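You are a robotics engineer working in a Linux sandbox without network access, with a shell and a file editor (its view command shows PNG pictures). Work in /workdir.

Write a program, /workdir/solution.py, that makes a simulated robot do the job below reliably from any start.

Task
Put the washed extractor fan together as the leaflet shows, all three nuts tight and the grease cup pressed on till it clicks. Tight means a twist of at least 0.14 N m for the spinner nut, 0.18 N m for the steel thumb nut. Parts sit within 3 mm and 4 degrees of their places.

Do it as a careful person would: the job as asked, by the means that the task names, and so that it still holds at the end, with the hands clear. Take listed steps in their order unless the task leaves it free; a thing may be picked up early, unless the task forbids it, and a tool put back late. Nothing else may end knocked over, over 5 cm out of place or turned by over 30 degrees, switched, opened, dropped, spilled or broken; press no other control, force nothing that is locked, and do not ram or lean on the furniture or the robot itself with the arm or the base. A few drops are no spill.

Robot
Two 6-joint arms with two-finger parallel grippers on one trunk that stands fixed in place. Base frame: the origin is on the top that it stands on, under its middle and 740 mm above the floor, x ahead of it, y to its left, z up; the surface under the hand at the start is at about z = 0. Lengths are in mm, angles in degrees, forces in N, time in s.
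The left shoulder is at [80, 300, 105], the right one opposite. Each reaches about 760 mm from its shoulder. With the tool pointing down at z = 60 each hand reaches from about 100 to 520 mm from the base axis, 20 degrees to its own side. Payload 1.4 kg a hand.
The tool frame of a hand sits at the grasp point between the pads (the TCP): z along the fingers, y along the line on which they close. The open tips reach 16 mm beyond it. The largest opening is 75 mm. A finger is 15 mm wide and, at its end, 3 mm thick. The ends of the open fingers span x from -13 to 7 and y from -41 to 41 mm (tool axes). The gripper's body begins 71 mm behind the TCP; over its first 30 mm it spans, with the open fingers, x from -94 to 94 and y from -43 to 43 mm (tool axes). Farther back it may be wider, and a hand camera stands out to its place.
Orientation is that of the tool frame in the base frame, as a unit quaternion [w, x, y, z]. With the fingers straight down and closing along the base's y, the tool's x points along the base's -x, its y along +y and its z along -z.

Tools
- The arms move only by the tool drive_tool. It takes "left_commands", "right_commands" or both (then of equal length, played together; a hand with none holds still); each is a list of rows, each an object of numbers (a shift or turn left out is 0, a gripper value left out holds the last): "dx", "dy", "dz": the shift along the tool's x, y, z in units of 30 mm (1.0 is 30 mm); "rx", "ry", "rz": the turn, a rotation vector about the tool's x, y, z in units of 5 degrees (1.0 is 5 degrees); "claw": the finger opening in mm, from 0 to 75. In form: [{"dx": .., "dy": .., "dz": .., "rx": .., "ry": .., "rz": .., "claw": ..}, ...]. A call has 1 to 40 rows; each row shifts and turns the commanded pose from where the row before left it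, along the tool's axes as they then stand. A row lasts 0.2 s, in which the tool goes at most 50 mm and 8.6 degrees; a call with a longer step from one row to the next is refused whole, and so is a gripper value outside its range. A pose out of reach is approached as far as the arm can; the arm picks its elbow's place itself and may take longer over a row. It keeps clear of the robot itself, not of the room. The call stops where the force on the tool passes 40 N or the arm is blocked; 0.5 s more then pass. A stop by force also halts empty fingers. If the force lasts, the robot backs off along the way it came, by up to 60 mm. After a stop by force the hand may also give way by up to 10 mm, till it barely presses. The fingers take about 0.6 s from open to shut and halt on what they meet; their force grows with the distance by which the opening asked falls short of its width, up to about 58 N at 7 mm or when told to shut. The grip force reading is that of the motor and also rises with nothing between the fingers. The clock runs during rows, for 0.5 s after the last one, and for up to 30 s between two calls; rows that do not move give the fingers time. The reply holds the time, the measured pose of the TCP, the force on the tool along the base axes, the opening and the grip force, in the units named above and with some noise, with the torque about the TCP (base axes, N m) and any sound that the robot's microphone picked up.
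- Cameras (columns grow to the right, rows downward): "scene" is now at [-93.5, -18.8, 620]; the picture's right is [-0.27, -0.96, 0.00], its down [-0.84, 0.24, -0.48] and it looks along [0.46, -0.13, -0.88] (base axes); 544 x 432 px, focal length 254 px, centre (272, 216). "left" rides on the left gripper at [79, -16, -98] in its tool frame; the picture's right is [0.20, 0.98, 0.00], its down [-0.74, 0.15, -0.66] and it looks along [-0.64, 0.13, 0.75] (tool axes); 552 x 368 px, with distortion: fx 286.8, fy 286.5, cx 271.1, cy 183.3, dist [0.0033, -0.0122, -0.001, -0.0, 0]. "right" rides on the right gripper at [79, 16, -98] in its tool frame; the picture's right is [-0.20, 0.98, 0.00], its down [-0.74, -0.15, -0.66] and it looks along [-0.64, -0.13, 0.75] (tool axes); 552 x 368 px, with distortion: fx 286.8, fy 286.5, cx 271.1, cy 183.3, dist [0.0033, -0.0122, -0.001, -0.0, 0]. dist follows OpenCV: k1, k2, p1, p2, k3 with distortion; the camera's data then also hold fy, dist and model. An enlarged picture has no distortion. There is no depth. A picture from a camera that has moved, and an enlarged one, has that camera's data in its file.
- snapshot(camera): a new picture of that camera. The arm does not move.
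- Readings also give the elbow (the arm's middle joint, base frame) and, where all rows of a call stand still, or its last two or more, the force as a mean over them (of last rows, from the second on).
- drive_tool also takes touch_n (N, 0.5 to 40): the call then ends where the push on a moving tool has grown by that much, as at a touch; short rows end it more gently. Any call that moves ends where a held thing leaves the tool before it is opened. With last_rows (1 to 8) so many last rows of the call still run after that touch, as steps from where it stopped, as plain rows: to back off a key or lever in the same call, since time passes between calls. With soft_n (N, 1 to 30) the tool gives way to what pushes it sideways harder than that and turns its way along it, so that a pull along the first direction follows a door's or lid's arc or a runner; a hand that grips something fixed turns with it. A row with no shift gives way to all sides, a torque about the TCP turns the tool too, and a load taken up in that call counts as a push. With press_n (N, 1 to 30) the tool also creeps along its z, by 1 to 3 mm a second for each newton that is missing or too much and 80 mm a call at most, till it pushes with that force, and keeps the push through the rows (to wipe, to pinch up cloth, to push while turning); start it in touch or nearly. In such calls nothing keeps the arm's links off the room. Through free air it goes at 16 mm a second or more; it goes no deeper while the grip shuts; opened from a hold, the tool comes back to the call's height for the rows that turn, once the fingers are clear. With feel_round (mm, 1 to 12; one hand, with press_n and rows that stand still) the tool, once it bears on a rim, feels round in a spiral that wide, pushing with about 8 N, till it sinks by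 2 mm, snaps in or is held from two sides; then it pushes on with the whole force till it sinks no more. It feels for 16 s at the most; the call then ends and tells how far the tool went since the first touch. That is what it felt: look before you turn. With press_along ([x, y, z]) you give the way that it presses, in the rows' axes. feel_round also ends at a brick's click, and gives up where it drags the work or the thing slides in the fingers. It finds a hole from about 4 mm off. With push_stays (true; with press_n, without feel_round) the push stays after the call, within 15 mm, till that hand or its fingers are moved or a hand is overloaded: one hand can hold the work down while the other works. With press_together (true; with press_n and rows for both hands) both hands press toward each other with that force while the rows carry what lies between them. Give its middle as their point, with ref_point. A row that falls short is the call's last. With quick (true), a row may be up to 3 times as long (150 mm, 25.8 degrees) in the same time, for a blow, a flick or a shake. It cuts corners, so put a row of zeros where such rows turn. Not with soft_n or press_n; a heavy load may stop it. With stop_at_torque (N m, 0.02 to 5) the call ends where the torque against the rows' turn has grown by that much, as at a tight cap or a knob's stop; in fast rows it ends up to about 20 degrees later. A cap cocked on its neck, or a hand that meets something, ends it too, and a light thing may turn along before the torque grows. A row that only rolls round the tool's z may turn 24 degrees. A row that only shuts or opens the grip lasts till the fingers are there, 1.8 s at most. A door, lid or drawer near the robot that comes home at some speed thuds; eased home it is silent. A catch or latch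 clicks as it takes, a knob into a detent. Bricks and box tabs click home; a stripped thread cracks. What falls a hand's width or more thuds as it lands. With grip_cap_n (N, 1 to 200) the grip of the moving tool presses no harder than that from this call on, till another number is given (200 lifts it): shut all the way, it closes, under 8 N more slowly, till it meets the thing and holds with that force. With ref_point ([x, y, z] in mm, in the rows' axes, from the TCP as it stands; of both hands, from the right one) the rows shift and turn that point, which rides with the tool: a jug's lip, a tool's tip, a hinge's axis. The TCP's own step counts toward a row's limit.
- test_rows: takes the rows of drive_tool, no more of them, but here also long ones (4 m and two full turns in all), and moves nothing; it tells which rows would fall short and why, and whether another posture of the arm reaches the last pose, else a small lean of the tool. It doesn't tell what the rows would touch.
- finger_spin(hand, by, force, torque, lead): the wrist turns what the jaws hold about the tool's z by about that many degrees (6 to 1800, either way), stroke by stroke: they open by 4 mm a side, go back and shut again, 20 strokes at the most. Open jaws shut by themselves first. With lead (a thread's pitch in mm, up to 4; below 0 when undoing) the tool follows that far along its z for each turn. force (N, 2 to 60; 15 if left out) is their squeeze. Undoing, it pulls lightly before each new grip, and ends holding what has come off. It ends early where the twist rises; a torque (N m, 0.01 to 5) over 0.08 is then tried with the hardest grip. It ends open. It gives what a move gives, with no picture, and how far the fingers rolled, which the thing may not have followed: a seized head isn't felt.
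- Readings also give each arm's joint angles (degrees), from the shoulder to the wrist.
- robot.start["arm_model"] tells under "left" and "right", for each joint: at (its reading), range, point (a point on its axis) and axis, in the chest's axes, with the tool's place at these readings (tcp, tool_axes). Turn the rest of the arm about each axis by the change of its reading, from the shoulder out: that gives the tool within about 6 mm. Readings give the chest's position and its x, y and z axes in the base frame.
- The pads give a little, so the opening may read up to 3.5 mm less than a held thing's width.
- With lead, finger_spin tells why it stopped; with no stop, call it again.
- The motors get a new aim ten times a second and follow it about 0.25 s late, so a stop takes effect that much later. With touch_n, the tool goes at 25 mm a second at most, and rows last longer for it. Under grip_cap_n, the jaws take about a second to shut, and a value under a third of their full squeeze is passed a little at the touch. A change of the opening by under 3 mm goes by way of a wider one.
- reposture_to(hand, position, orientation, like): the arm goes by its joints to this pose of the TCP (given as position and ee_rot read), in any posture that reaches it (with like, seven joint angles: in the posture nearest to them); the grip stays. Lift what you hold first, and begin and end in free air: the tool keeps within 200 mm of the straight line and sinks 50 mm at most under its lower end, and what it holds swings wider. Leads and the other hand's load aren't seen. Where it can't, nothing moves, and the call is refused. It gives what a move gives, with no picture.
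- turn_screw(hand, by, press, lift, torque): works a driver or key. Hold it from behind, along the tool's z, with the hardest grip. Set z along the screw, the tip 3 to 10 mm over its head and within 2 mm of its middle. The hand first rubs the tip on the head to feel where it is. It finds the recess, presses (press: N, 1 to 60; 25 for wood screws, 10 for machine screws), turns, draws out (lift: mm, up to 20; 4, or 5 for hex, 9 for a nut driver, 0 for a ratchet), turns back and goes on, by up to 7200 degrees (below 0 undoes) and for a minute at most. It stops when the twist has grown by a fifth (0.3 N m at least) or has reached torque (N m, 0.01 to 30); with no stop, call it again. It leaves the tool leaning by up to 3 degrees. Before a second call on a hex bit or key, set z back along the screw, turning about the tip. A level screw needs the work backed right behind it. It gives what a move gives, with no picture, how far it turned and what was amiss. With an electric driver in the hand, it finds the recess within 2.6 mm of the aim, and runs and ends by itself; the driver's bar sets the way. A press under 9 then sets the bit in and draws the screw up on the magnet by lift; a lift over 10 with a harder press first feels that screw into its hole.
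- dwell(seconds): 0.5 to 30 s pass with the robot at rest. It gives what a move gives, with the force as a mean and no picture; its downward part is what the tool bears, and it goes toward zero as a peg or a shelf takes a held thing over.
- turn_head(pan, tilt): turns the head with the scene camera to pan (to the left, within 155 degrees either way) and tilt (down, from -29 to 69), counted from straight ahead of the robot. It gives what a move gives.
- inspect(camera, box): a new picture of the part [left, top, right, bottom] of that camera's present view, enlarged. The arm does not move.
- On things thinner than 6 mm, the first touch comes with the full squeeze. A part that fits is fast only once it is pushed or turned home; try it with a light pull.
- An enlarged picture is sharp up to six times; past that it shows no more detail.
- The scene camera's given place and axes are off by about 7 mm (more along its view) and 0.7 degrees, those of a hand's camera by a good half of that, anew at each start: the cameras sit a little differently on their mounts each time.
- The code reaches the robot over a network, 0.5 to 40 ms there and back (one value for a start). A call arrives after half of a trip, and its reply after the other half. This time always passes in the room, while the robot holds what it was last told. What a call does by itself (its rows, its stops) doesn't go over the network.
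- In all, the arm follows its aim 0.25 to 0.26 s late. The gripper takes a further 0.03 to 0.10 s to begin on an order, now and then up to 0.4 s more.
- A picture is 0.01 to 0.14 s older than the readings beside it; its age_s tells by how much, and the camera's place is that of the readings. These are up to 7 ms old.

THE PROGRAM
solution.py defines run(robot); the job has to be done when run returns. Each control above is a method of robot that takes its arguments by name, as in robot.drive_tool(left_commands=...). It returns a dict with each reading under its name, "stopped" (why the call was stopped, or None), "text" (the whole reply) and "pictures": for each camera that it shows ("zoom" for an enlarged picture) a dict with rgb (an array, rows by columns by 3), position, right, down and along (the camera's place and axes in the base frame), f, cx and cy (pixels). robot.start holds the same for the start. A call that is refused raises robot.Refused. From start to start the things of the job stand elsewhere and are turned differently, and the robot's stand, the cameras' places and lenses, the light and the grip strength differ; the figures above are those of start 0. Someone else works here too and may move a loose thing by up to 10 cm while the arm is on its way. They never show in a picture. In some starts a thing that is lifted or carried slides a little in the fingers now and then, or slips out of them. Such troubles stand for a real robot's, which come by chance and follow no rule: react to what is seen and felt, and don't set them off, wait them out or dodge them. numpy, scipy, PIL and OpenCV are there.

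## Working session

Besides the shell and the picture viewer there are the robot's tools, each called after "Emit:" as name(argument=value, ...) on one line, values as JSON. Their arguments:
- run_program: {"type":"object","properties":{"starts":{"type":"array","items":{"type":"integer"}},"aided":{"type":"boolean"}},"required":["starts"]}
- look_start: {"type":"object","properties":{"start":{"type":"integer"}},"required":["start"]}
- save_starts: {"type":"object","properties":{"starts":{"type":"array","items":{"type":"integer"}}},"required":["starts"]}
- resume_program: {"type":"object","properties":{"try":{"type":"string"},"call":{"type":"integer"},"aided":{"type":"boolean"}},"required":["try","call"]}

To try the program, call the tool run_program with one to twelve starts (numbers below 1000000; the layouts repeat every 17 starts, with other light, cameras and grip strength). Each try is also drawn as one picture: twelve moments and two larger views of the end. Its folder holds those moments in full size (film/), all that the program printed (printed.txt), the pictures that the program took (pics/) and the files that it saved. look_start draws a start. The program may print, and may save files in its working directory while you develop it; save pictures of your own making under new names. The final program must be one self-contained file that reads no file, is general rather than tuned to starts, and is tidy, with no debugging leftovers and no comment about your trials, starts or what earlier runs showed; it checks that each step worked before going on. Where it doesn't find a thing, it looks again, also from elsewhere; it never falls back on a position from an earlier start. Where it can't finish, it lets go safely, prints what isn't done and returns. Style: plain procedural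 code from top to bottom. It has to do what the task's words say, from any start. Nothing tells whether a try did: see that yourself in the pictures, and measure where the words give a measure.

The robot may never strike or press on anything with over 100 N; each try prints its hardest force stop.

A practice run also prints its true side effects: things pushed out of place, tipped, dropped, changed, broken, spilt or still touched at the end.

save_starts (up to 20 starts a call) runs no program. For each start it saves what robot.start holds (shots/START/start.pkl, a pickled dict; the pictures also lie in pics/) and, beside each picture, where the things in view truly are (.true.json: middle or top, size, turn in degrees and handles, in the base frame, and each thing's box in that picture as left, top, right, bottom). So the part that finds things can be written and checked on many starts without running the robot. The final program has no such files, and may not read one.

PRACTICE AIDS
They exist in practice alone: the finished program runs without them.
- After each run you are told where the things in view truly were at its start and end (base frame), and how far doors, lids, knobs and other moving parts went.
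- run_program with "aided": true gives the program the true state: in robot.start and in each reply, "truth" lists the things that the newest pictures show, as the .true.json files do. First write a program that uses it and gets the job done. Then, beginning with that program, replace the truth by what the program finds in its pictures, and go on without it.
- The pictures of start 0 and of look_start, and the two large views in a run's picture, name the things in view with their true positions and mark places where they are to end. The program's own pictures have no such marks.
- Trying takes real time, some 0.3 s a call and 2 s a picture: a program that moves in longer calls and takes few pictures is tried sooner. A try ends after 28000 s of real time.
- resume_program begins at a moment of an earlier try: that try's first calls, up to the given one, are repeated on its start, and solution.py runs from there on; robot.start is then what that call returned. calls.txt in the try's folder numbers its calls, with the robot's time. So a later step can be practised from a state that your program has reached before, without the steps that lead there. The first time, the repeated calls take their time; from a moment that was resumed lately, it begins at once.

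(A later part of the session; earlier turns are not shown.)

View /tmp/v.png

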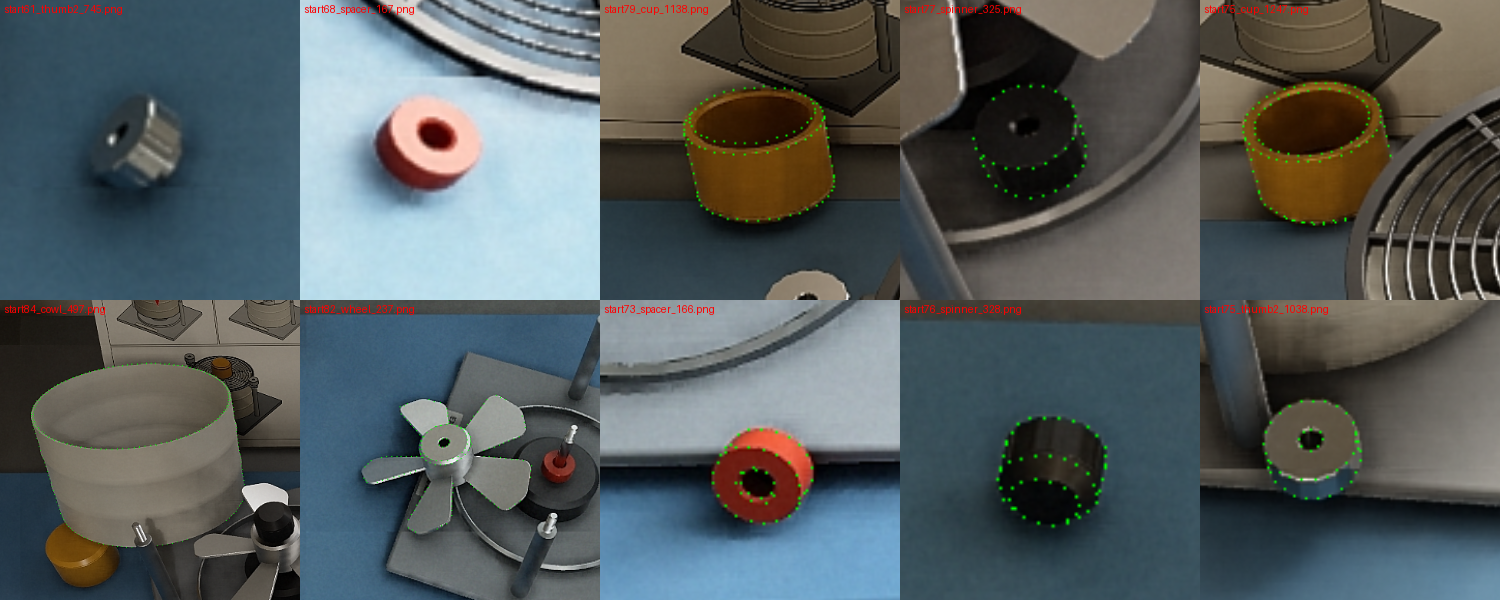

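```bash
cd /workdir; wc -l src/*.py; cat src/build.sh
```

```text
   182 src/10_geom.py
   124 src/20_models.py
   244 src/30_vision.py
   329 src/40_motion.py
    94 src/50_calib.py
   147 src/55_rest.py
   245 src/60_survey.py
   244 src/70_handle.py
   235 src/80_fit.py
    95 src/90_run.py
    89 src/dbg.py
    21 src/x_drop.py
     6 src/x_full.py
    12 src/x_nut.py
     6 src/x_short.py
    23 src/x_t6.py
  2096 total
#!/bin/bash
# build.sh [final | extra files...]
cd /workdir/src
if [ "$1" = final ]; then cat [0-9]*.py | grep -v '#DBG' > ../solution.py
else cat [0-9]*.py dbg.py > ../dev/lib.py; cat [0-9]*.py dbg.py "$@" > ../solution.py; fi
python3 -m py_compile ../solution.py && wc -l ../solution.py; date
```

```bash
cd /workdir/src; cat 10_geom.py 20_models.py
```

```text
"""Puts the extractor fan together: spacer, wheel, spinner nut, cowl, guard, thumb nuts, grease cup.

Every part is found by fitting its outline to the edges in pictures. The arms' readings are
corrected by a calibration made at the start against the motor plate. Poses are 4 x 4 matrices,
lengths are in mm and angles in degrees.
"""
import itertools
import re

import cv2
import numpy as np
from numpy.linalg import inv
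from scipy.spatial.transform import Rotation

S = {}  # all that is known of the robot and the things, filled by run()

SIDE = {'left': 1.0, 'right': -1.0}
OTHER = {'left': 'right', 'right': 'left'}
UP = np.array([0.0, 0.0, 1.0])
DOWN = np.diag([-1.0, 1.0, -1.0])
TCP_FROM_WRIST = np.array([44.0, 0.0, 166.3])
UPPER_ARM, FOREARM = 264.0, np.array([-60.0, 0.0, 245.0])


def demand(condition, mishap):
    if not condition:
        raise RuntimeError(mishap)


# ---------------------------------------------------------------- geometry

def norm(v):
    return np.linalg.norm(v, axis=-1)


def unit(v):
    return np.asarray(v, float) / (norm(v)[..., None] + 1e-12)


def wrap(angle, period=360.0):
    return (angle + period / 2) % period - period / 2


def heading(v):
    return float(np.degrees(np.arctan2(v[1], v[0])))


def rot(vector):
    return cv2.Rodrigues(np.radians(np.asarray(vector, float)))[0]


def rx(angle):
    return rot([angle, 0, 0])


def ry(angle):
    return rot([0, angle, 0])


def rz(angle):
    return rot([0, 0, angle])


def turn_of(T):
    return np.degrees(Rotation.from_matrix(T[:3, :3]).as_rotvec())


def swing(a, b):
    """The shortest rotation that takes direction a to direction b."""
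    axis = np.cross(unit(a), unit(b))
    if norm(axis) < 1e-9:
        axis = np.cross(a, [0.6, 0.8, 0.0]) * 1e-9
    return rot(unit(axis * 1e9) * np.degrees(np.arctan2(norm(axis), unit(a) @ unit(b))))


def tilt_of(T, up=UP):
    return float(np.degrees(np.arccos(np.clip(T[:3, 2] @ up, -1, 1))))


def pose(R=np.eye(3), p=(0, 0, 0)):
    T = np.eye(4)
    T[:3, :3], T[:3, 3] = R, p
    return T


def shift(x=0.0, y=0.0, z=0.0):
    return pose(p=(x, y, z))


def step(x):
    """The pose of a small shift x[:3] and turn x[3:]."""
    return pose(rot(x[3:6]), x[:3])


def apply(T, points):
    return np.asarray(points, float) @ T[:3, :3].T + T[:3, 3]


def blend(A, B, t):
    return pose(A[:3, :3] @ rot(t * turn_of(inv(A) @ B)), A[:3, 3] + t * (B[:3, 3] - A[:3, 3]))


def grid(xs, ys, zs):
    return np.array(list(itertools.product(xs, ys, zs)), float)


def ring(radius, z, count, x=0.0, y=0.0):
    a = np.linspace(0, 2 * np.pi, count, endpoint=False)
    return np.stack([x + radius * np.cos(a), y + radius * np.sin(a), np.full(count, float(z))], 1)


# ---------------------------------------------------------------- the arms' kinematics
# Joints q: swivel, shoulder, elbow, wrist pitch, wrist side lean, roll.

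def arm_base(hand):
    return np.array([60.0, 300.0 * SIDE[hand], 0.0])


def nearest_hands(point):
    return sorted(S['hands'], key=lambda hand: norm(point - arm_base(hand)))


def links(hand, q):
    shoulder = pose(rz(q[0]), arm_base(hand)) @ pose(ry(q[1]), [20, 0, 105])
    elbow = shoulder @ pose(ry(q[2]), [0, 0, UPPER_ARM])
    wrist = elbow @ pose(ry(q[3] - 180), FOREARM)
    flange = wrist @ pose(rx(q[4]) @ rz(q[5]) @ DOWN, [0, 0, -74])
    return shoulder, elbow, wrist, flange, flange @ pose(p=TCP_FROM_WRIST)


def forward(hand, q):
    return links(hand, q)[-1]


def inverse(hand, T):
    """Joints for a tool pose as the motors read it; out of reach, the elbow comes out straight."""
    flange = T[:3, 3] - T[:3, :3] @ TCP_FROM_WRIST - arm_base(hand)
    swivel = heading(flange)
    M = rz(-swivel) @ T[:3, :3] @ DOWN
    pitch = np.arctan2(M[0, 2], M[2, 2])
    out = norm(flange[:2]) + 74 * np.sin(pitch) - 20
    high = flange[2] + 74 * np.cos(pitch) - 105
    fore = norm(FOREARM)
    bend = np.arccos(np.clip((out ** 2 + high ** 2 - UPPER_ARM ** 2 - fore ** 2) / (2 * UPPER_ARM * fore), -1, 1))
    shoulder = np.arctan2(out, high) - np.arctan2(fore * np.sin(bend), UPPER_ARM + fore * np.cos(bend))
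    elbow = bend - np.arctan2(FOREARM[0], FOREARM[2])
    rest = [shoulder, elbow, pitch + np.pi - shoulder - elbow,
            np.arcsin(np.clip(-M[1, 2], -1, 1)), np.arctan2(M[1, 0], M[1, 1])]
    return np.array([swivel, *np.degrees(rest)])


def leeway(q):
    """How far the joints are from the nearest end of their ranges."""
    return min(140 - abs(q[0]), q[1] + 88, 118 - q[1], 175 - q[2], (q[2] - 28) / 2,
               88 - abs(q[3]), 88 - abs(q[4]), 118 - abs(q[5]))


def footing(hand, errors):
    base = pose(p=arm_base(hand))
    return base @ step(errors[6:12]) @ inv(base)


def true_tool(hand, q, errors=None):
    """Where the tool truly is. errors: six joint offsets, the arm's footing, the tool's seat."""
    e = S['errors'][hand] if errors is None else errors
    return footing(hand, e) @ forward(hand, q + e[:6]) @ step(e[12:18])


def joints_for(hand, T):
    """The joint readings at which the tool truly has pose T."""
    e = S['errors'][hand]
    return inverse(hand, inv(footing(hand, e)) @ T @ inv(step(e[12:18]))) - e[:6]


def joints_now(hand):
    return S['q'][hand] + [S['play'][hand], 0, 0, 0, 0, 0]


def tool_now(hand):
    return true_tool(hand, joints_now(hand))


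# ---------------------------------------------------------------- the shapes of things
# circles: (x, y, radius, z); walls: (x, y, radius, foot, top); lines: pairs of points;
# solids, which hide what is behind them: (x, y, inner radius, radius, foot, top).

def rectangle(x0, y0, x1, y1, z):
    corners = [(x0, y0, z), (x1, y0, z), (x1, y1, z), (x0, y1, z)]
    return [(corners[i - 1], corners[i]) for i in range(4)]


def repeated(lines, count):
    return [tuple(np.array(line) @ rz(360 * k / count).T) for k in range(count) for line in lines]


BOARD_TOP, STUD_X = 8.0, 99.0
BLADE = np.array([(24, -11.4, 0), (58, -21, 0), (63, -19.6, 0), (70.5, -7, 0), (68.7, 8.5, 0),
                  (64, 20.3, 0), (59, 20.7, 0), (24, 11.3, 0)]) @ rx(22.7).T + [0, 0, 11]
POSTS = (STUD_X, -STUD_X)
SHAPES = {
    'board': dict(radius=478, height=8, lines=rectangle(-160, -450, 160, 450, 7.5)),
    'leaflet': dict(lines=rectangle(-210, 0, 210, 300, 0)),
    'plate': dict(
        radius=152, height=120,
        circles=[(0, 0, 77.2, 15.2), (0, 0, 33.7, 12.2), (0, 0, 33.7, 31.6), (0, 0, 30, 36),
                 (0, 0, 3.75, 75.4), (0, 0, 2, 90)]
        + [(x, 0, r, z) for x in POSTS for r, z in ((6.35, 12.2), (6.35, 101.5), (2, 120))],
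        walls=[(0, 0, 33.7, 12, 31.6), (0, 0, 3.75, 36, 75.4), (0, 0, 2.9, 76, 88.5)]
        + [(x, 0, r, a, b) for x in POSTS for r, a, b in ((6.35, 12, 101.5), (2.9, 102, 118.5))],
        lines=rectangle(-115, -100, 115, 100, 9.7) + rectangle(-45.1, -97.8, 45.1, -83.1, 12.2),
        solids=[(0, 0, -9, 33.7, 12.2, 31.6), (0, 0, -9, 30, 12, 36), (0, 0, -9, 3.75, 36, 75.4), (0, 0, -9, 2.9, 75, 89)]
        + [(x, 0, -9, r, a, b) for x in POSTS for r, a, b in ((6.35, 12.2, 101.5), (2.9, 101, 119))]),
    'spacer': dict(
        radius=12, height=10,
        circles=[(0, 0, 12, 0.3), (0, 0, 12, 9.5), (0, 0, 5.4, 10), (0, 0, 4.4, 8.8)],
        walls=[(0, 0, 12, 0.5, 9.5)],
        solids=[(0, 0, -9, 12, 0.3, 8.8), (0, 0, 5.4, 12, 0.3, 9.5)]),
    'wheel': dict(
        radius=72, height=32,
        circles=[(0, 0, 20, 29.8), (0, 0, 18, 32), (0, 0, 4.2, 32)],
        walls=[(0, 0, 20, 20, 29.8)],
        lines=repeated([BLADE[i:i + 2] for i in (0, 2, 4, 6)], 5),
        solids=[(0, 0, -9, 20, 0, 29.8), (0, 0, -9, 18, 0, 32)],
        veils=[(x, y, -9, size, 11 - size / 3, 11 + size / 3) for r, size in ((33, 13), (54, 19)) for x, y, _ in ring(r, 0, 5)]),
    'spinner': dict(
        radius=15, height=20,
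        circles=[(0, 0, 14.95, 0.6), (0, 0, 14.75, 15.3), (0, 0, 10.1, 20.4)],
        walls=[(0, 0, 14.95, 0.6, 14)],
        solids=[(0, 0, -9, 14.8, 0.6, 15.3), (0, 0, -9, 10.1, 0.6, 20.4)]),
    'cowl': dict(
        radius=82.5, height=90,
        circles=[(0, 0, 80, 0), (0, 0, 80, 90), (0, 0, 78.5, 90)],
        walls=[(0, 0, 80.8, 2, 88)],
        solids=[(0, 0, 78.5, 80, 0, 90)]),
    'guard': dict(
        radius=110, height=20,
        circles=[(0, 0, 85, 4.3), (0, 0, 85, 0), (0, 0, 79, 4.3), (0, 0, 20.3, 20.2), (0, 0, 29.9, 5)]
        + [(x, 0, r, z) for x in POSTS for r, z in ((11, 5), (11, 0), (4, 5))],
        walls=[(0, 0, 22, 5, 18)],
        lines=repeated([((32, y, 4), (77, y, 4)) for y in (-1.5, 1.5)], 8),
        solids=[(0, 0, -9, 22, 0, 18), (0, 0, -9, 20.3, 0, 20.2), (0, 0, 79, 85, 0, 4.3)] + [(x, 0, 4, 11, 0, 5) for x in POSTS],
        veils=[(0, 0, -9, 85, 0, 4.3)]),
    'thumb': dict(
        radius=13, height=16,
        circles=[(0, 0, 12.7, 5.6), (0, 0, 12.7, 16), (0, 0, 3.25, 16), (0, 0, 7, 0)],
        walls=[(0, 0, 12.7, 5.6, 16)],
        solids=[(0, 0, -9, 12.7, 5.6, 16), (0, 0, -9, 7, 0, 16)]),
    'cup': dict(
        radius=27, height=32,
        circles=[(0, 0, 27, 0.4), (0, 0, 27, 28.9), (0, 0, 24, 32), (0, 0, 22.4, 0.4)],
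        walls=[(0, 0, 27, 0.4, 28.9)],
        solids=[(0, 0, -9, 27, 0.4, 28.9), (0, 0, -9, 24, 0.4, 32)]),
}
CAMERA_MOUNT = {'left': pose(rot([-34.36, -28.02, 74.77]), [79.5, -16.2, -97.2]),
                'right': pose(rot([-29.48, -36.3, 96.84]), [79.5, 16.2, -97.7])}
FINGER_TIP = np.array([-0.5, 0.0, 16.0])
FINGER_SLICES = [(-7, 6, 3, 16), (-30, 6, 7.5, -11), (-68, 6, 28, -60), (-75, 6, 28, -75)]  # x from, x to, thickness, z


def finger_shape(hand, opening):
    """The fingers' edges that the hand's camera sees."""
    lines = []
    for side in (1, -1):
        edges = [((5.9, 3.6, 12), (5.8, 7.2, -8)), ((6, 8.9, -14), (6, 23.1, -48)), ((7.6, 0.3, 13.7), (7.6, 1.8, 13.7))]
        if opening / 2 - side * CAMERA_MOUNT[hand][1, 3] > 4:
            edges += [((-8.5, 0, 14), (-42, 1.55, -25)), ((-2.8, 0, 16), (4.2, 0, 16))]
        else:
            edges += [((2.2, 0, 12), (7.4, 2.8, -45))]
        lines += [(np.array(edge) + [-0.1, opening / 2, 0]) * [1, side, 1] for edge in edges]
    return dict(lines=lines)


def finger_blocks(opening):
    """The corners of the convex pieces that make up the two fingers."""
    return [np.array([(x, side * (opening / 2 + y), z) for x0, x1, thick, z in pair for x in (x0, x1) for y in (0, thick)])
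            for side in (1, -1) for pair in zip(FINGER_SLICES, FINGER_SLICES[1:])]


def kind(name):
    return name.split()[0]


def shape_of(name):
    return SHAPES[kind(name)]


def cover(name):
    """A shape that only hides what lies behind it."""
    return dict(veils=shape_of(name)['solids'] + shape_of(name).get('veils', []))


def hull(name):
    shape = shape_of(name)
    if name == 'plate':
        return np.array([a for a, _ in shape['lines'][:4]] + [(x, 0, 120) for x in POSTS])
    radius = 85 if name == 'guard' else shape['radius']
    count = 8 if radius < 30 else 24
    ears = [ring(11, 0, 6, x) for x in POSTS] if name == 'guard' else []
    inner = [ring(r, 0, 16) for r in (20, 45, 65)] if name in ('guard', 'wheel') else []
    return np.vstack([ring(radius, 0, count), ring(radius, shape['height'], count)] + ears + inner)


def middle(name, T):
    return apply(T, [0, 0, shape_of(name)['height'] / 2])
```

```bash
cd /workdir/src; cat 30_vision.py 50_calib.py 55_rest.py
```

```text
# ---------------------------------------------------------------- pictures and outline fitting

def pixels(picture, points):
    """Image places of points given in the camera's frame."""
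    return points[..., :2] / np.maximum(points[..., 2:], 5.0) * picture['f'] + [picture['cx'], picture['cy']]


def ray(picture, uv):
    uv = (np.asarray(uv, float) - [picture['cx'], picture['cy']]) / picture['f']
    return np.concatenate([uv, np.ones(uv.shape[:-1] + (1,))], -1)


def project(picture, points):
    return pixels(picture, apply(inv(picture['pose']), points))


def at_height(picture, uv, z):
    way, eye = ray(picture, uv) @ picture['pose'][:3, :3].T, picture['pose'][:3, 3]
    return eye + way * ((z - eye[2]) / np.minimum(way[..., 2:], -1e-3))


def sample(image, uv):
    return cv2.remap(image, uv[..., 0].astype(np.float32), uv[..., 1].astype(np.float32), cv2.INTER_LINEAR)


def camera_now(camera):
    return S['scene'] if camera == 'scene' else tool_now(camera) @ S['mount'][camera]


def robot_blocks(hand, whole):
    """Convex pieces of a hand, and with whole of its arm too, in the room's frame."""
    T = tool_now(hand)
    blocks = [apply(T, block) for block in finger_blocks(S['read'][hand + '_grip_width'])]
    if whole:
        eye, cube = T @ CAMERA_MOUNT[hand], grid((-4, 4), (-4, 4), (-4, 4))
        blocks += [apply(T, grid((-94, 6), (-45, 45), (-66, -84))), apply(eye, grid((-11, 11), (-11, 11), (-3, -28))),
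                   apply(T, np.vstack([ring(32, z, 10, -44) for z in (-84, -200)])),
                   np.vstack([apply(eye, cube - 15 * UP), apply(T, cube + [-20, 0, -105])])]
        frames = links(hand, S['q'][hand] + S['errors'][hand][:6])[:4]
        joints = apply(footing(hand, S['errors'][hand]), [arm_base(hand) + 35 * UP] + [frame[:3, 3] for frame in frames])
        ball = np.vstack([ring(42, 0, 8), ring(30, 30, 6), ring(30, -30, 6)])
        blocks += [np.vstack([a + ball, b + ball]) for a, b in zip(joints, joints[1:])]
    return blocks


def mask_robot(picture):
    camera, mask = picture['camera'], np.zeros(picture['rgb'].shape[:2], np.uint8)
    for hand in (SIDE if camera == 'scene' else [camera]):
        for block in robot_blocks(hand, camera == 'scene'):
            points = apply(inv(picture['pose']), block)
            if points[:, 2].max() > 20:
                corners = cv2.convexHull(np.clip(pixels(picture, points), -2e4, 2e4).astype(np.int32))
                cv2.fillConvexPoly(mask, corners, 1)
    rim = 2 * int(2 + picture['f'] * (0.002 if camera == 'scene' else 0.004)) + 1
    return cv2.dilate(mask, np.ones((rim, rim), np.uint8)) > 0


def add_gradients(picture):
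    """Adds each colour's gradients, in hundredths, and the strength of the grain."""
    image = cv2.GaussianBlur(np.sqrt(picture['rgb'].astype(np.float32) + 8), (0, 0), 0.9) * 2000
    picture['gx'] = np.int16(cv2.Scharr(image, cv2.CV_32F, 1, 0) / 32)
    picture['gy'] = np.int16(cv2.Scharr(image, cv2.CV_32F, 0, 1) / 32)
    picture['grain'] = max(0.25, float(np.median(abs(picture['gx'][::3, ::3]))) / 100)
    return picture


def photo(camera, points, spare=0.0):
    """An enlarged picture round these points of the room, with so many mm to spare."""
    full = S['start']['pictures'][camera]
    size = np.array(full['rgb'].shape[1::-1], float)
    eye = camera_now(camera)
    seen = apply(inv(eye), np.atleast_2d(points))
    uv = pixels(full, seen)
    extra = spare * full['f'] / max(seen[:, 2].mean(), 50)
    low, high = np.clip(uv.min(0) - extra, 0, size), np.clip(uv.max(0) + extra, 0, size)
    box = size * np.clip(((high - low) / size).max(), 1 / 6, 1)
    corner = np.clip((low + high - box) / 2, 0, size - box)
    reply = act('inspect', camera=camera, box=[int(v) for v in (*corner, *(corner + box))])
    picture = add_gradients(dict(reply['pictures']['zoom'], pose=eye, camera=camera))
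    picture['mask'] = mask_robot(picture)
    return picture


def outline(shape, eye, spacing):
    """Points on a shape's edges as seen from eye, their directions, and which edge each is on."""
    points, ways = [], []
    for x, y, radius, z in shape.get('circles', ()):
        circle = ring(1, 0, int(np.clip(2 * np.pi * radius / spacing, 8, 120)))
        points.append(circle * radius + [x, y, z])
        ways.append(circle[:, [1, 0, 2]] * [-1, 1, 0])
    lines = list(shape.get('lines', ()))
    for x, y, radius, foot, top in shape.get('walls', ()):
        far = np.hypot(eye[0] - x, eye[1] - y)
        for side in (1, -1) if far > radius + 1 else ():
            a = np.arctan2(eye[1] - y, eye[0] - x) + side * np.arccos(radius / far)
            lines.append([(x + radius * np.cos(a), y + radius * np.sin(a), z) for z in (foot, top)])
    for a, b in np.array(lines, float):
        count = int(np.clip(norm(b - a) / spacing, 2, 60))
        points.append(a + (b - a) * (np.arange(count)[:, None] + 0.5) / count)
        ways.append(np.tile(unit(b - a), (count, 1)))
    return np.vstack(points), np.vstack(ways), np.repeat(np.arange(len(points)), [len(p) for p in points])


def hidden(solids, eye, points, grow):
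    """Which points lie behind one of these upright tubes or cylinders."""
    if not solids:
        return np.zeros(len(points), bool)
    x, y, inner, outer, foot, top = np.array(solids, float).T[:, :, None]
    vx, vy, vz = (eye - points).T
    vz = np.where(abs(vz) < 1e-6, 1e-6, vz)
    ta, tb = (foot - grow - points[:, 2]) / vz, (top + grow - points[:, 2]) / vz
    t0, t1 = np.clip(np.minimum(ta, tb), 0, 1), np.clip(np.maximum(ta, tb), 0, 1)
    px, py = points[:, 0] - x, points[:, 1] - y
    closest = np.clip(-(px * vx + py * vy) / (vx ** 2 + vy ** 2 + 1e-9), t0, t1)
    near, first, last = (np.hypot(px + t * vx, py + t * vy) for t in (closest, t0, t1))
    return ((t1 > t0) & (near < outer + grow) & (np.maximum(first, last) > inner - grow)).any(0)


def visible(picture, shape, M, others=()):
    """The edge points of a shape at pose M in the camera that are in sight, with image places and normals."""
    eye = inv(M)[:3, 3]
    points, ways, edge = outline(shape, eye, 5 * norm(eye) / picture['f'])
    seen = apply(M, points)
    uv = pixels(picture, seen)
    along = unit(pixels(picture, apply(M, points + 0.1 * ways)) - uv)
    keep = ~hidden(shape.get('solids'), eye, points, -0.15)
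    whole = max(keep.sum(), 1)
    keep &= (seen[:, 2] > 20) & (uv > 4).all(1) & (uv < np.array(picture['mask'].shape[::-1]) - 5).all(1)
    keep[keep] = ~picture['mask'][uv[keep, 1].astype(int), uv[keep, 0].astype(int)]
    for other, N in others:
        keep &= ~hidden(other.get('solids', []) + other.get('veils', []), inv(N)[:3, 3], apply(inv(N), seen), 0.8)
    return points[keep], uv[keep], along[keep, ::-1] * [1, -1], edge[keep], keep.sum() / whole


def edges_near(picture, uv, normals, reach):
    """Offsets along the normals, and strengths, of the picture's edges that run the same way."""
    offsets = np.arange(-reach - 1, reach + 2.0)
    along = normals[:, ::-1] * [-1, 1]
    gx = gy = 0
    for side in (-2, 0, 2):
        places = uv[:, None] + offsets[None, :, None] * normals[:, None] + side * along[:, None]
        gx, gy = gx + sample(picture['gx'], places) / np.float32(300), gy + sample(picture['gy'], places) / np.float32(300)
    across, lengthwise = (np.sqrt(((gx * d[:, None, :1] + gy * d[:, None, 1:]) ** 2).mean(2)) for d in (normals, along))
    a, b, c = across[:, :-2], across[:, 1:-1], across[:, 2:]
    peak = (b > a) & (b >= c) & (b > 0.4 + 1.5 * picture['grain']) & (lengthwise[:, 1:-1] < 0.5 * b)
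    strength = np.where(peak, b * b / (b * b + (1.5 + 3 * picture['grain']) ** 2), 0)
    return offsets[1:-1] + np.where(peak, 0.5 * (a - c) / np.minimum(a - 2 * b + c, -1e-6), 0), strength


def align(layers, sigma, reach, x=None, rounds=7):
    """Fits unknowns x, of prior spread sigma, so that the layers' outlines lie on the pictures' edges.

    A layer is (picture, shape, function from x to the shape's pose in the camera); edges are sought
    from reach mm away. Gives x and for each layer its marks: the share of its points that lie on
    an edge, the share of them that is in sight, and the length of clear edge that it explains."""
    sigma = np.asarray(sigma, float)
    x = np.zeros(len(sigma)) if x is None else np.array(x, float)
    for turn in range(rounds):
        poses = [place(x) for _, _, place in layers]
        terms, marks = [], [(0.0, 0.0, 0.0)] * len(layers)
        for i, (picture, shape, place) in enumerate(layers):
            if 'circles' not in shape and 'lines' not in shape:
                continue
            others = [(o[1], N) for j, (o, N) in enumerate(zip(layers, poses)) if j != i and o[0] is picture]
            points, uv, normals, edge, share = visible(picture, shape, poses[i], others)
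            if len(points) < 8:
                continue
            per_mm = picture['f'] / np.median(apply(poses[i], points)[:, 2])
            finest = max(0.8, 0.2 * per_mm)
            width = finest * max(1, reach * per_mm / finest) ** max(0, 1 - turn / max(rounds - 2, 1))
            J = np.stack([((pixels(picture, apply(place(x + 0.01 * e), points)) - uv) * normals).sum(1) * 100
                          for e in np.eye(len(x))], 1)
            variance = 3 * width ** 2 + np.bincount(edge)[edge] * (0.1 * per_mm) ** 2
            length = 5 / per_mm / np.exp(-0.5 * (norm(uv[:, None] - uv) / 2) ** 2).sum(1) if turn == rounds - 1 else 0
            terms.append((i, share, length, J, width, variance, *edges_near(picture, uv, normals, int(2.5 * width + 2))))
        change = np.zeros(len(x))
        for _ in range(3):
            A, b = np.diag(1 / sigma ** 2), -x / sigma ** 2
            for i, share, length, J, width, variance, offsets, strength in terms:
                pull = strength * np.exp(-0.5 * ((offsets - (J @ change)[:, None]) / width) ** 2)
                total = pull.sum(1)
                weight = 1 / (total + 0.2) / variance
                A += J.T @ (J * (weight * total)[:, None])
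                b += J.T @ (weight * (pull * offsets).sum(1))
                marks[i] = (float((total > 0.15).mean()), float(share), float(np.sum(length * (np.minimum(total, 1) - 0.3))))
            change = np.linalg.solve(A, b)
        x += change
    return x, marks


def edge_field(picture, blur):
    """Edge directions as doubled angles, in thousandths, so that an outline can be slid over them."""
    if 'edges' not in picture:
        xx, yy, xy = (np.einsum('ijk,ijk->ij', picture[a], picture[b], dtype=np.float32)
                      for a, b in (('gx', 'gx'), ('gy', 'gy'), ('gx', 'gy')))
        scale = ~picture['mask'] / (xx + yy + np.float32(3 * (150 + 400 * picture['grain']) ** 2)) * 1000
        picture['edges'] = cv2.merge([np.int16((xx - yy) * scale), np.int16(2 * xy * scale)])
    if picture.get('blur') != blur:
        picture['blur'], picture['field'] = blur, cv2.GaussianBlur(picture['edges'], (0, 0), blur)
    return picture['field']


def slide(picture, shape, M, reach, others=(), blur=1.5):
    """How well a shape's outline matches the picture at every shift of up to reach pixels."""
    _, uv, normals, _, _ = visible(picture, shape, M, others)
    size = 2 * reach + 1
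    if not len(uv):
        return np.zeros((size, size))
    low, (a, b) = np.rint(uv.min(0)), normals.T
    u, v = np.rint(uv - low).astype(int).T
    doubled = np.float32(np.stack([a * a - b * b, 2 * a * b], 1) / (1000 * (len(uv) + 10)))
    window = cv2.warpAffine(edge_field(picture, blur), np.c_[np.eye(2), reach - low],
                            (u.max() + size, v.max() + size), flags=cv2.INTER_NEAREST)
    if reach < 20:
        patches = np.lib.stride_tricks.sliding_window_view(window, (size, size), (0, 1))[v, u]
        return np.tensordot(doubled, patches, 2)
    stencil = np.zeros((v.max() + 1, u.max() + 1, 2), np.float32)
    np.add.at(stencil, (v, u), doubled)
    return cv2.matchTemplate(np.float32(window), stencil, cv2.TM_CCORR)


def best_shift(score):
    v, u = np.unravel_index(score.argmax(), score.shape)
    return np.array([u, v]) - len(score) // 2


def slid(picture, shape, M, reach, others=()):
    """The pose M, in the camera, moved across the view by up to reach mm to where the outline fits best."""
    centre = apply(M, [0, 0, shape.get('height', 0) / 2])
    per_mm = picture['f'] / max(centre[2], 60)
    moved = best_shift(slide(picture, shape, M, int(min(reach * per_mm, 150)) + 1, others))
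    return shift(*moved / per_mm) @ M


def seen_at(picture, T):
    return lambda x, M=inv(picture['pose']) @ T: M


def scenery(picture, skip):
    """Layers for the things that may stand in the way of the view."""
    places = {**S['at'], **{name: tool_now(hand) @ S['grip'][hand] for hand, name in S['held'].items() if name}}
    return [(picture, cover(name), seen_at(picture, T)) for name, T in places.items() if name not in (*skip, 'leaflet')]


# ---------------------------------------------------------------- calibration

ERROR_SPREAD = np.array([1, 0.7, 0.7, 3, 2, 2, 12, 10, 6, 0.8, 0.8, 0.01, 0.6, 0.6, 5, 0.25, 0.25, 0.25])


def in_view(hand, T, point):
    x, y, z = apply(inv(T @ S['mount'][hand]), point)
    return z > 50 and abs(x / z) < 0.45 and -0.45 < y / z < 0.05


def view_postures(hand, target, count):
    """Postures, as unlike each other as may be, from which the hand's camera sees a point."""
    chance, points, found = S['chance'], carried_points(hand, 75), []
    for _ in range(6000):
        swivel = heading(target - arm_base(hand)) + chance.uniform(-50, 50)
        place = arm_base(hand) + rz(swivel) @ [chance.uniform(170, 430), 0, chance.uniform(150, 240)]
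        T = pose(rz(swivel) @ ry(-chance.uniform(0, 28)) @ rx(chance.uniform(-15, 15)) @ rz(chance.uniform(-100, 100)) @ DOWN, place)
        over_board = abs(apply(inv(S['board']), place)[1]) < 450 and place[0] > 130
        if over_board and in_view(hand, T, target) and leeway(joints_for(hand, T)) > 3 and gap(apply(T, points)) > 40:
            found.append(joints_for(hand, T))
            if len(found) == 8 * count:
                break
    unlike = lambda a, b: norm((a - b) / [15, 12, 15, 10, 10, 45])
    chosen = found[:1]
    while len(chosen) < min(count, len(found)):
        chosen.append(max(found, key=lambda q: min(unlike(q, c) for c in chosen)))
    return sorted(chosen, key=lambda q: q[5])


def fit_mount(hand, pictures):
    """Finds how the camera sits on the hand from the fingers' outline."""
    M = inv(CAMERA_MOUNT[hand])
    guesses = []
    for depth in range(-12, 13, 3):
        score = sum(slide(p, finger_shape(hand, p['opening']), shift(z=depth) @ M, 55) for p in pictures)
        guesses.append((score.max(), [*(best_shift(score) * (118 + depth) / pictures[0]['f']), depth, 0, 0, 0]))
    layers = [(p, finger_shape(hand, p['opening']), lambda x: step(x) @ M) for p in pictures]
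    x, marks = align(layers, [5, 5, 5, 0.35, 0.35, 0.35], 1.2, max(guesses)[1], rounds=9)
    dbg('mount', hand, x, marks); dbg_draw('mount', layers, x)  #DBG
    if np.mean([mark[0] for mark in marks]) < 0.5:
        raise RuntimeError('the %s fingers are not seen' % hand)
    S['mount'][hand] = inv(step(x) @ M)


def fit_arm(hand, sights):
    """Finds the arm's errors from sights: (joints, true pose of the tool, the point that was looked at)."""
    def misses(errors):
        rows = []
        for q, T, point in sights:
            E = true_tool(hand, q, errors) @ inv(T)
            rows += [(apply(E, point) - point) / 0.6, turn_of(E) / 0.14]
        return np.concatenate(rows + [errors / ERROR_SPREAD])

    errors = S['errors'][hand].copy()
    for turn in range(5):
        miss = misses(errors)
        J = np.stack([(misses(errors + 0.01 * e) - miss) * 100 for e in np.eye(len(errors))], 1)
        off = norm(miss[:-len(errors)].reshape(-1, 6)) / np.sqrt(6)
        weight = np.r_[np.repeat(1 / np.sqrt(1 + (off / 2) ** 2 * (turn > 0)), 6), np.ones(len(errors))]
        errors -= np.linalg.lstsq(J * weight[:, None], miss * weight, rcond=None)[0]
    dbg('arm', hand, errors, off)  #DBG
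    S['errors'][hand] = errors
    return off


def calibrate(hand):
    """Looks at the plate from many postures to learn where the hand truly is."""
    survey()
    plate, views, finger_views = S['at']['plate'], [], []
    for k, q in enumerate(view_postures(hand, apply(plate, 40 * UP), 10)):
        travel(hand, q)
        set_claw(hand, (75, 24, 75, 48)[k % 4])
        views.append((joints_now(hand), photo(hand, apply(plate, hull('plate')), 25)))
        if k < 6:
            picture = photo(hand, apply(tool_now(hand), grid((6,), (-50, 50), (20, -30))), 6)
            finger_views.append(dict(picture, opening=opening(hand), mask=np.zeros_like(picture['mask'])))
    if len(views) < 4 or follow_plate() > 1.5:
        raise RuntimeError('the %s hand got no steady view of the plate' % hand)
    fit_mount(hand, finger_views)
    sights, centre = [], np.array([0, 0, 60.0])
    for q, picture in views:
        M = inv(picture['pose']) @ plate
        M = pose(swing(apply(M, centre), apply(slid(picture, SHAPES['plate'], M, 45), centre))) @ M
        layers = [(picture, SHAPES['plate'], lambda x: M @ step(x))]
        x, marks = align(layers, [20, 20, 20, 5, 5, 5], 5, rounds=10)
        marks[0][0] < 0.7 and dbg('  sight', q, x, marks)  #DBG
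        if marks[0][0] > 0.55:
            sights.append((q, plate @ inv(M @ step(x)) @ inv(S['mount'][hand]), apply(plate, [0, 0, 40])))
    if len(sights) < 4 or np.median(fit_arm(hand, sights)) > 2.5:
        S['errors'][hand] = np.zeros(18)
        raise RuntimeError('the %s arm could not be calibrated' % hand)
    S['hands'].append(hand)


# ---------------------------------------------------------------- how a loose part may lie

FOOT = {'spacer': 12, 'wheel': 62, 'spinner': 15, 'cowl': 80, 'guard': 85, 'thumb': 7, 'cup': 27}  # radius it stands on
SMALL = ('spacer', 'spinner', 'thumb', 'cup')
# other ways to lie on flat ground: tilt, height of the middle
TIPPED = {'spacer': [(90, 12)], 'spinner': [(90, 15), (180, 10)], 'thumb': [(46, 10.6), (90, 13), (180, 8)], 'cup': [(90, 27), (180, 16)]}
SLANTS = [UP] + [rz(turn) @ ry(tilt) @ UP for tilt in range(12, 61, 12) for turn in np.arange(0, 360, 720 / tilt)]
SPINS = {'wheel': range(0, 72, 4), 'guard': range(0, 180, 2)}


def ground_under(point, overhang=0.0):
    """The height of the flat ground under a point, or within so many mm of it."""
    x, y, _ = apply(inv(S['at']['plate']), point)
    if 'guard' in S['fitted'] and np.hypot(x, y) < 85:
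        return S['at']['guard'][2, 3] + 4.3
    if max(abs(x) - 115, abs(y) - 100) < overhang:
        return S['at']['plate'][2, 3] + 12
    x, y, _ = apply(inv(S['board']), point)
    return BOARD_TOP if max(abs(x) - 160, abs(y) - 450) < overhang else 0.0


def ways_to_lie(name, point):
    """The axis, and the height of the middle, for each way in which a part can rest about here."""
    half, foot, ground = shape_of(name)['height'] / 2, FOOT[kind(name)], ground_under(point, 0.6 * shape_of(name)['radius'])
    ways = [(UP, ground + half)]
    local = apply(inv(S['board']), point)[:2]
    beyond = abs(local) - [160, 450]
    for axis in (0, 1):
        if beyond[axis] > -4 and beyond.max() < foot + 6 and ground <= BOARD_TOP and kind(name) != 'thumb':
            drop = BOARD_TOP + 3 * (name == 'wheel')
            for span in {foot + max(beyond[axis] - back, 0) for back in (0, 6)}:
                slope = np.arcsin(drop / span)
                ways.append((UP * np.cos(slope) + S['board'][:3, axis] * np.sign(local[axis]) * np.sin(slope),
                             BOARD_TOP - (span - foot) * np.sin(slope) + half * np.cos(slope)))
    for tilt, height in TIPPED.get(kind(name), ()):
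        turns = (0,) if tilt == 180 else range(0, 180 if name == 'spacer' else 360, 20)
        ways += [(rz(turn) @ ry(tilt) @ UP, ground + height) for turn in turns]
    return ways


def grounded(picture, name, T):
    """The pose T moved along the line of sight, where one camera is unsure, to the height at which a small part can rest so."""
    centre = middle(name, T)
    axis, height = max(ways_to_lie(name, centre), key=lambda way: way[0] @ T[:3, 2])
    if kind(name) not in SMALL or tilt_of(T, axis) > 12 or abs(height - centre[2]) > 12:
        return T
    return shift(*at_height(picture, project(picture, centre), height) - centre) @ T


def covers(picture, name):
    return [(shape, place(None)) for _, shape, place in scenery(picture, [name])]


def covered(points, eye, name):
    """Which of these points are in or behind something other than the named part."""
    out = np.zeros(len(points), bool)
    for other, T in S['at'].items():
        local, origin = apply(inv(T), points), apply(inv(T), eye)
        if other == 'leaflet':
            x, y, _ = (local + (origin - local) * (local[:, 2:] / (local[:, 2:] - origin[2]))).T
            out |= (local[:, 2] < 0) & (abs(x) < 215) & (y < 302)
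        elif other != name:
            label = [(x, -90, -9, 10, 12, 22) for x in range(-40, 41, 10)] * (other == 'plate')
            out |= hidden(cover(other)['veils'] + label, origin, local, 2)
    return out


def has_colour(picture, name, points):
    """Whether the picture shows the part's colour round each of these points."""
    around = ring(min(0.7 * shape_of(name)['radius'], 14), 0, 16)
    if not len(points):
        return np.zeros(0, bool)
    red, green, blue = np.median(sample(picture['rgb'], project(picture, points[:, None] + around)), 1).T + 4
    warm, reddish = red > 2 * blue, red * blue > green * green
    return {'spacer': (red > 1.5 * green) & reddish, 'cup': warm & ~reddish}.get(name, ~warm)


def plain(fit):
    """Whether a fit leaves no doubt."""
    return fit[0] > 0.8 and fit[2] > 0.5 * fit[1]


def sure(picture, name, fit):
    found, share, proof, T = fit
    return found > 0.6 and share > 0.4 and proof > max(0.4 * share, 0.25) and has_colour(picture, name, middle(name, T)[None])[0]


def round_edges(name):
    """What a part's shape has that does not change as it turns about its axis."""
    shape = shape_of(name)
    return dict(shape, lines=(), veils=[], **{key: [edge for edge in shape[key] if edge[0] == 0] for key in ('circles', 'walls', 'solids')})


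def slid_over_table(picture, name, T, reach, rough=False):
    """How well a part matches a picture within reach mm of pose T, and the pose at which it does."""
    centre, shape = middle(name, T), round_edges(name) if rough else shape_of(name)
    per_mm = picture['f'] / max(apply(inv(picture['pose']), centre)[2], 60)
    blur = max(1.5, round(0.03 * rough * shape['radius'] * per_mm))
    score = slide(picture, shape, inv(picture['pose']) @ T, int(min(reach * per_mm, 110)) + 1, covers(picture, name), blur)
    return score.max(), shift(*at_height(picture, project(picture, centre) + best_shift(score), centre[2]) - centre) @ T


def ranked(picture, name, guesses, reach, rough=False):
    return [T for _, T in sorted((slid_over_table(picture, name, T, reach, rough) for T in guesses), key=lambda option: -option[0])]


def refined(picture, name, T, lean, rough=False):
    """The marks, the last as a share of its girth, and the pose of a part that lies at about T."""
    shape = round_edges(name) if rough else shape_of(name)
    half = shift(z=shape['height'] / 2)
    place = lambda x: shift(*x[:3]) @ T @ half @ pose(rot(x[3:])) @ inv(half)
    layers = [(picture, shape, lambda x: inv(picture['pose']) @ place(x))] + scenery(picture, [name])
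    loose = max(1, lean / 5) ** 2
    x, marks = align(layers, [4 * loose, 4 * loose, 3 * loose, lean, lean, 3], 2 + (loose - 1) * shape['radius'] / 50, rounds=8)
    return *marks[0][:2], marks[0][2] / (2 * np.pi * shape['radius']), place(x)


def propped_up(picture, name, point, reach):
    """The best fit of a part that rests aslant on other things, its middle seen within reach mm of a point."""
    half, uv = shift(z=shape_of(name)['height'] / 2), project(picture, point)
    heights = ground_under(point) + half[2, 3] + np.array([6] if kind(name) in SMALL else [10, 35, 65, 95])
    guesses = [pose(swing(UP, axis), at_height(picture, uv, z)) @ inv(half) for z in heights for axis in SLANTS]
    rough = [refined(picture, name, T, 10, True) for T in ranked(picture, name, guesses, reach, True)[:8]]
    fits = []
    for *_, T in sorted(rough, key=lambda fit: -fit[2])[:3]:
        turned = ranked(picture, name, [T @ pose(rz(spin)) for spin in SPINS.get(name, (0,))], 2)
        fits += [refined(picture, name, T, lean) for T in turned[:2] for lean in (5, 10)]
    return max(fits, key=lambda fit: fit[2])


def match(picture, name, point, reach, known=None, witness=None, aslant=True):
    """The best fit of a part whose middle is seen within reach mm of a point.

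    A witness, a picture from elsewhere, helps to tell which way it lies."""
    half = shift(z=shape_of(name)['height'] / 2)
    guesses = [] if known is None else [known]
    for axis, height in ways_to_lie(name, point):
        place = at_height(picture, project(picture, point), height)
        guesses += [pose(swing(UP, axis) @ rz(spin), place) @ inv(half) for spin in SPINS.get(name, (0,))]
    order = ranked(picture, name, guesses, reach)
    fits = [refined(picture, name, T, 2.5 if tilt_of(T) < 12 else 5) for T in order[:4] + [T for T in order[4:] if tilt_of(T) < 1][:2]]
    if aslant and not plain(max(fits, key=lambda fit: fit[2])):
        fits.append(propped_up(picture, name, point, reach))
    second = lambda T: refined(witness, name, slid_over_table(witness, name, T, 10)[1], 2)[2] if witness else 0
    return max(fits, key=lambda fit: fit[2] + second(fit[3]) - 0.15 * (tilt_of(fit[3]) > 36))
```

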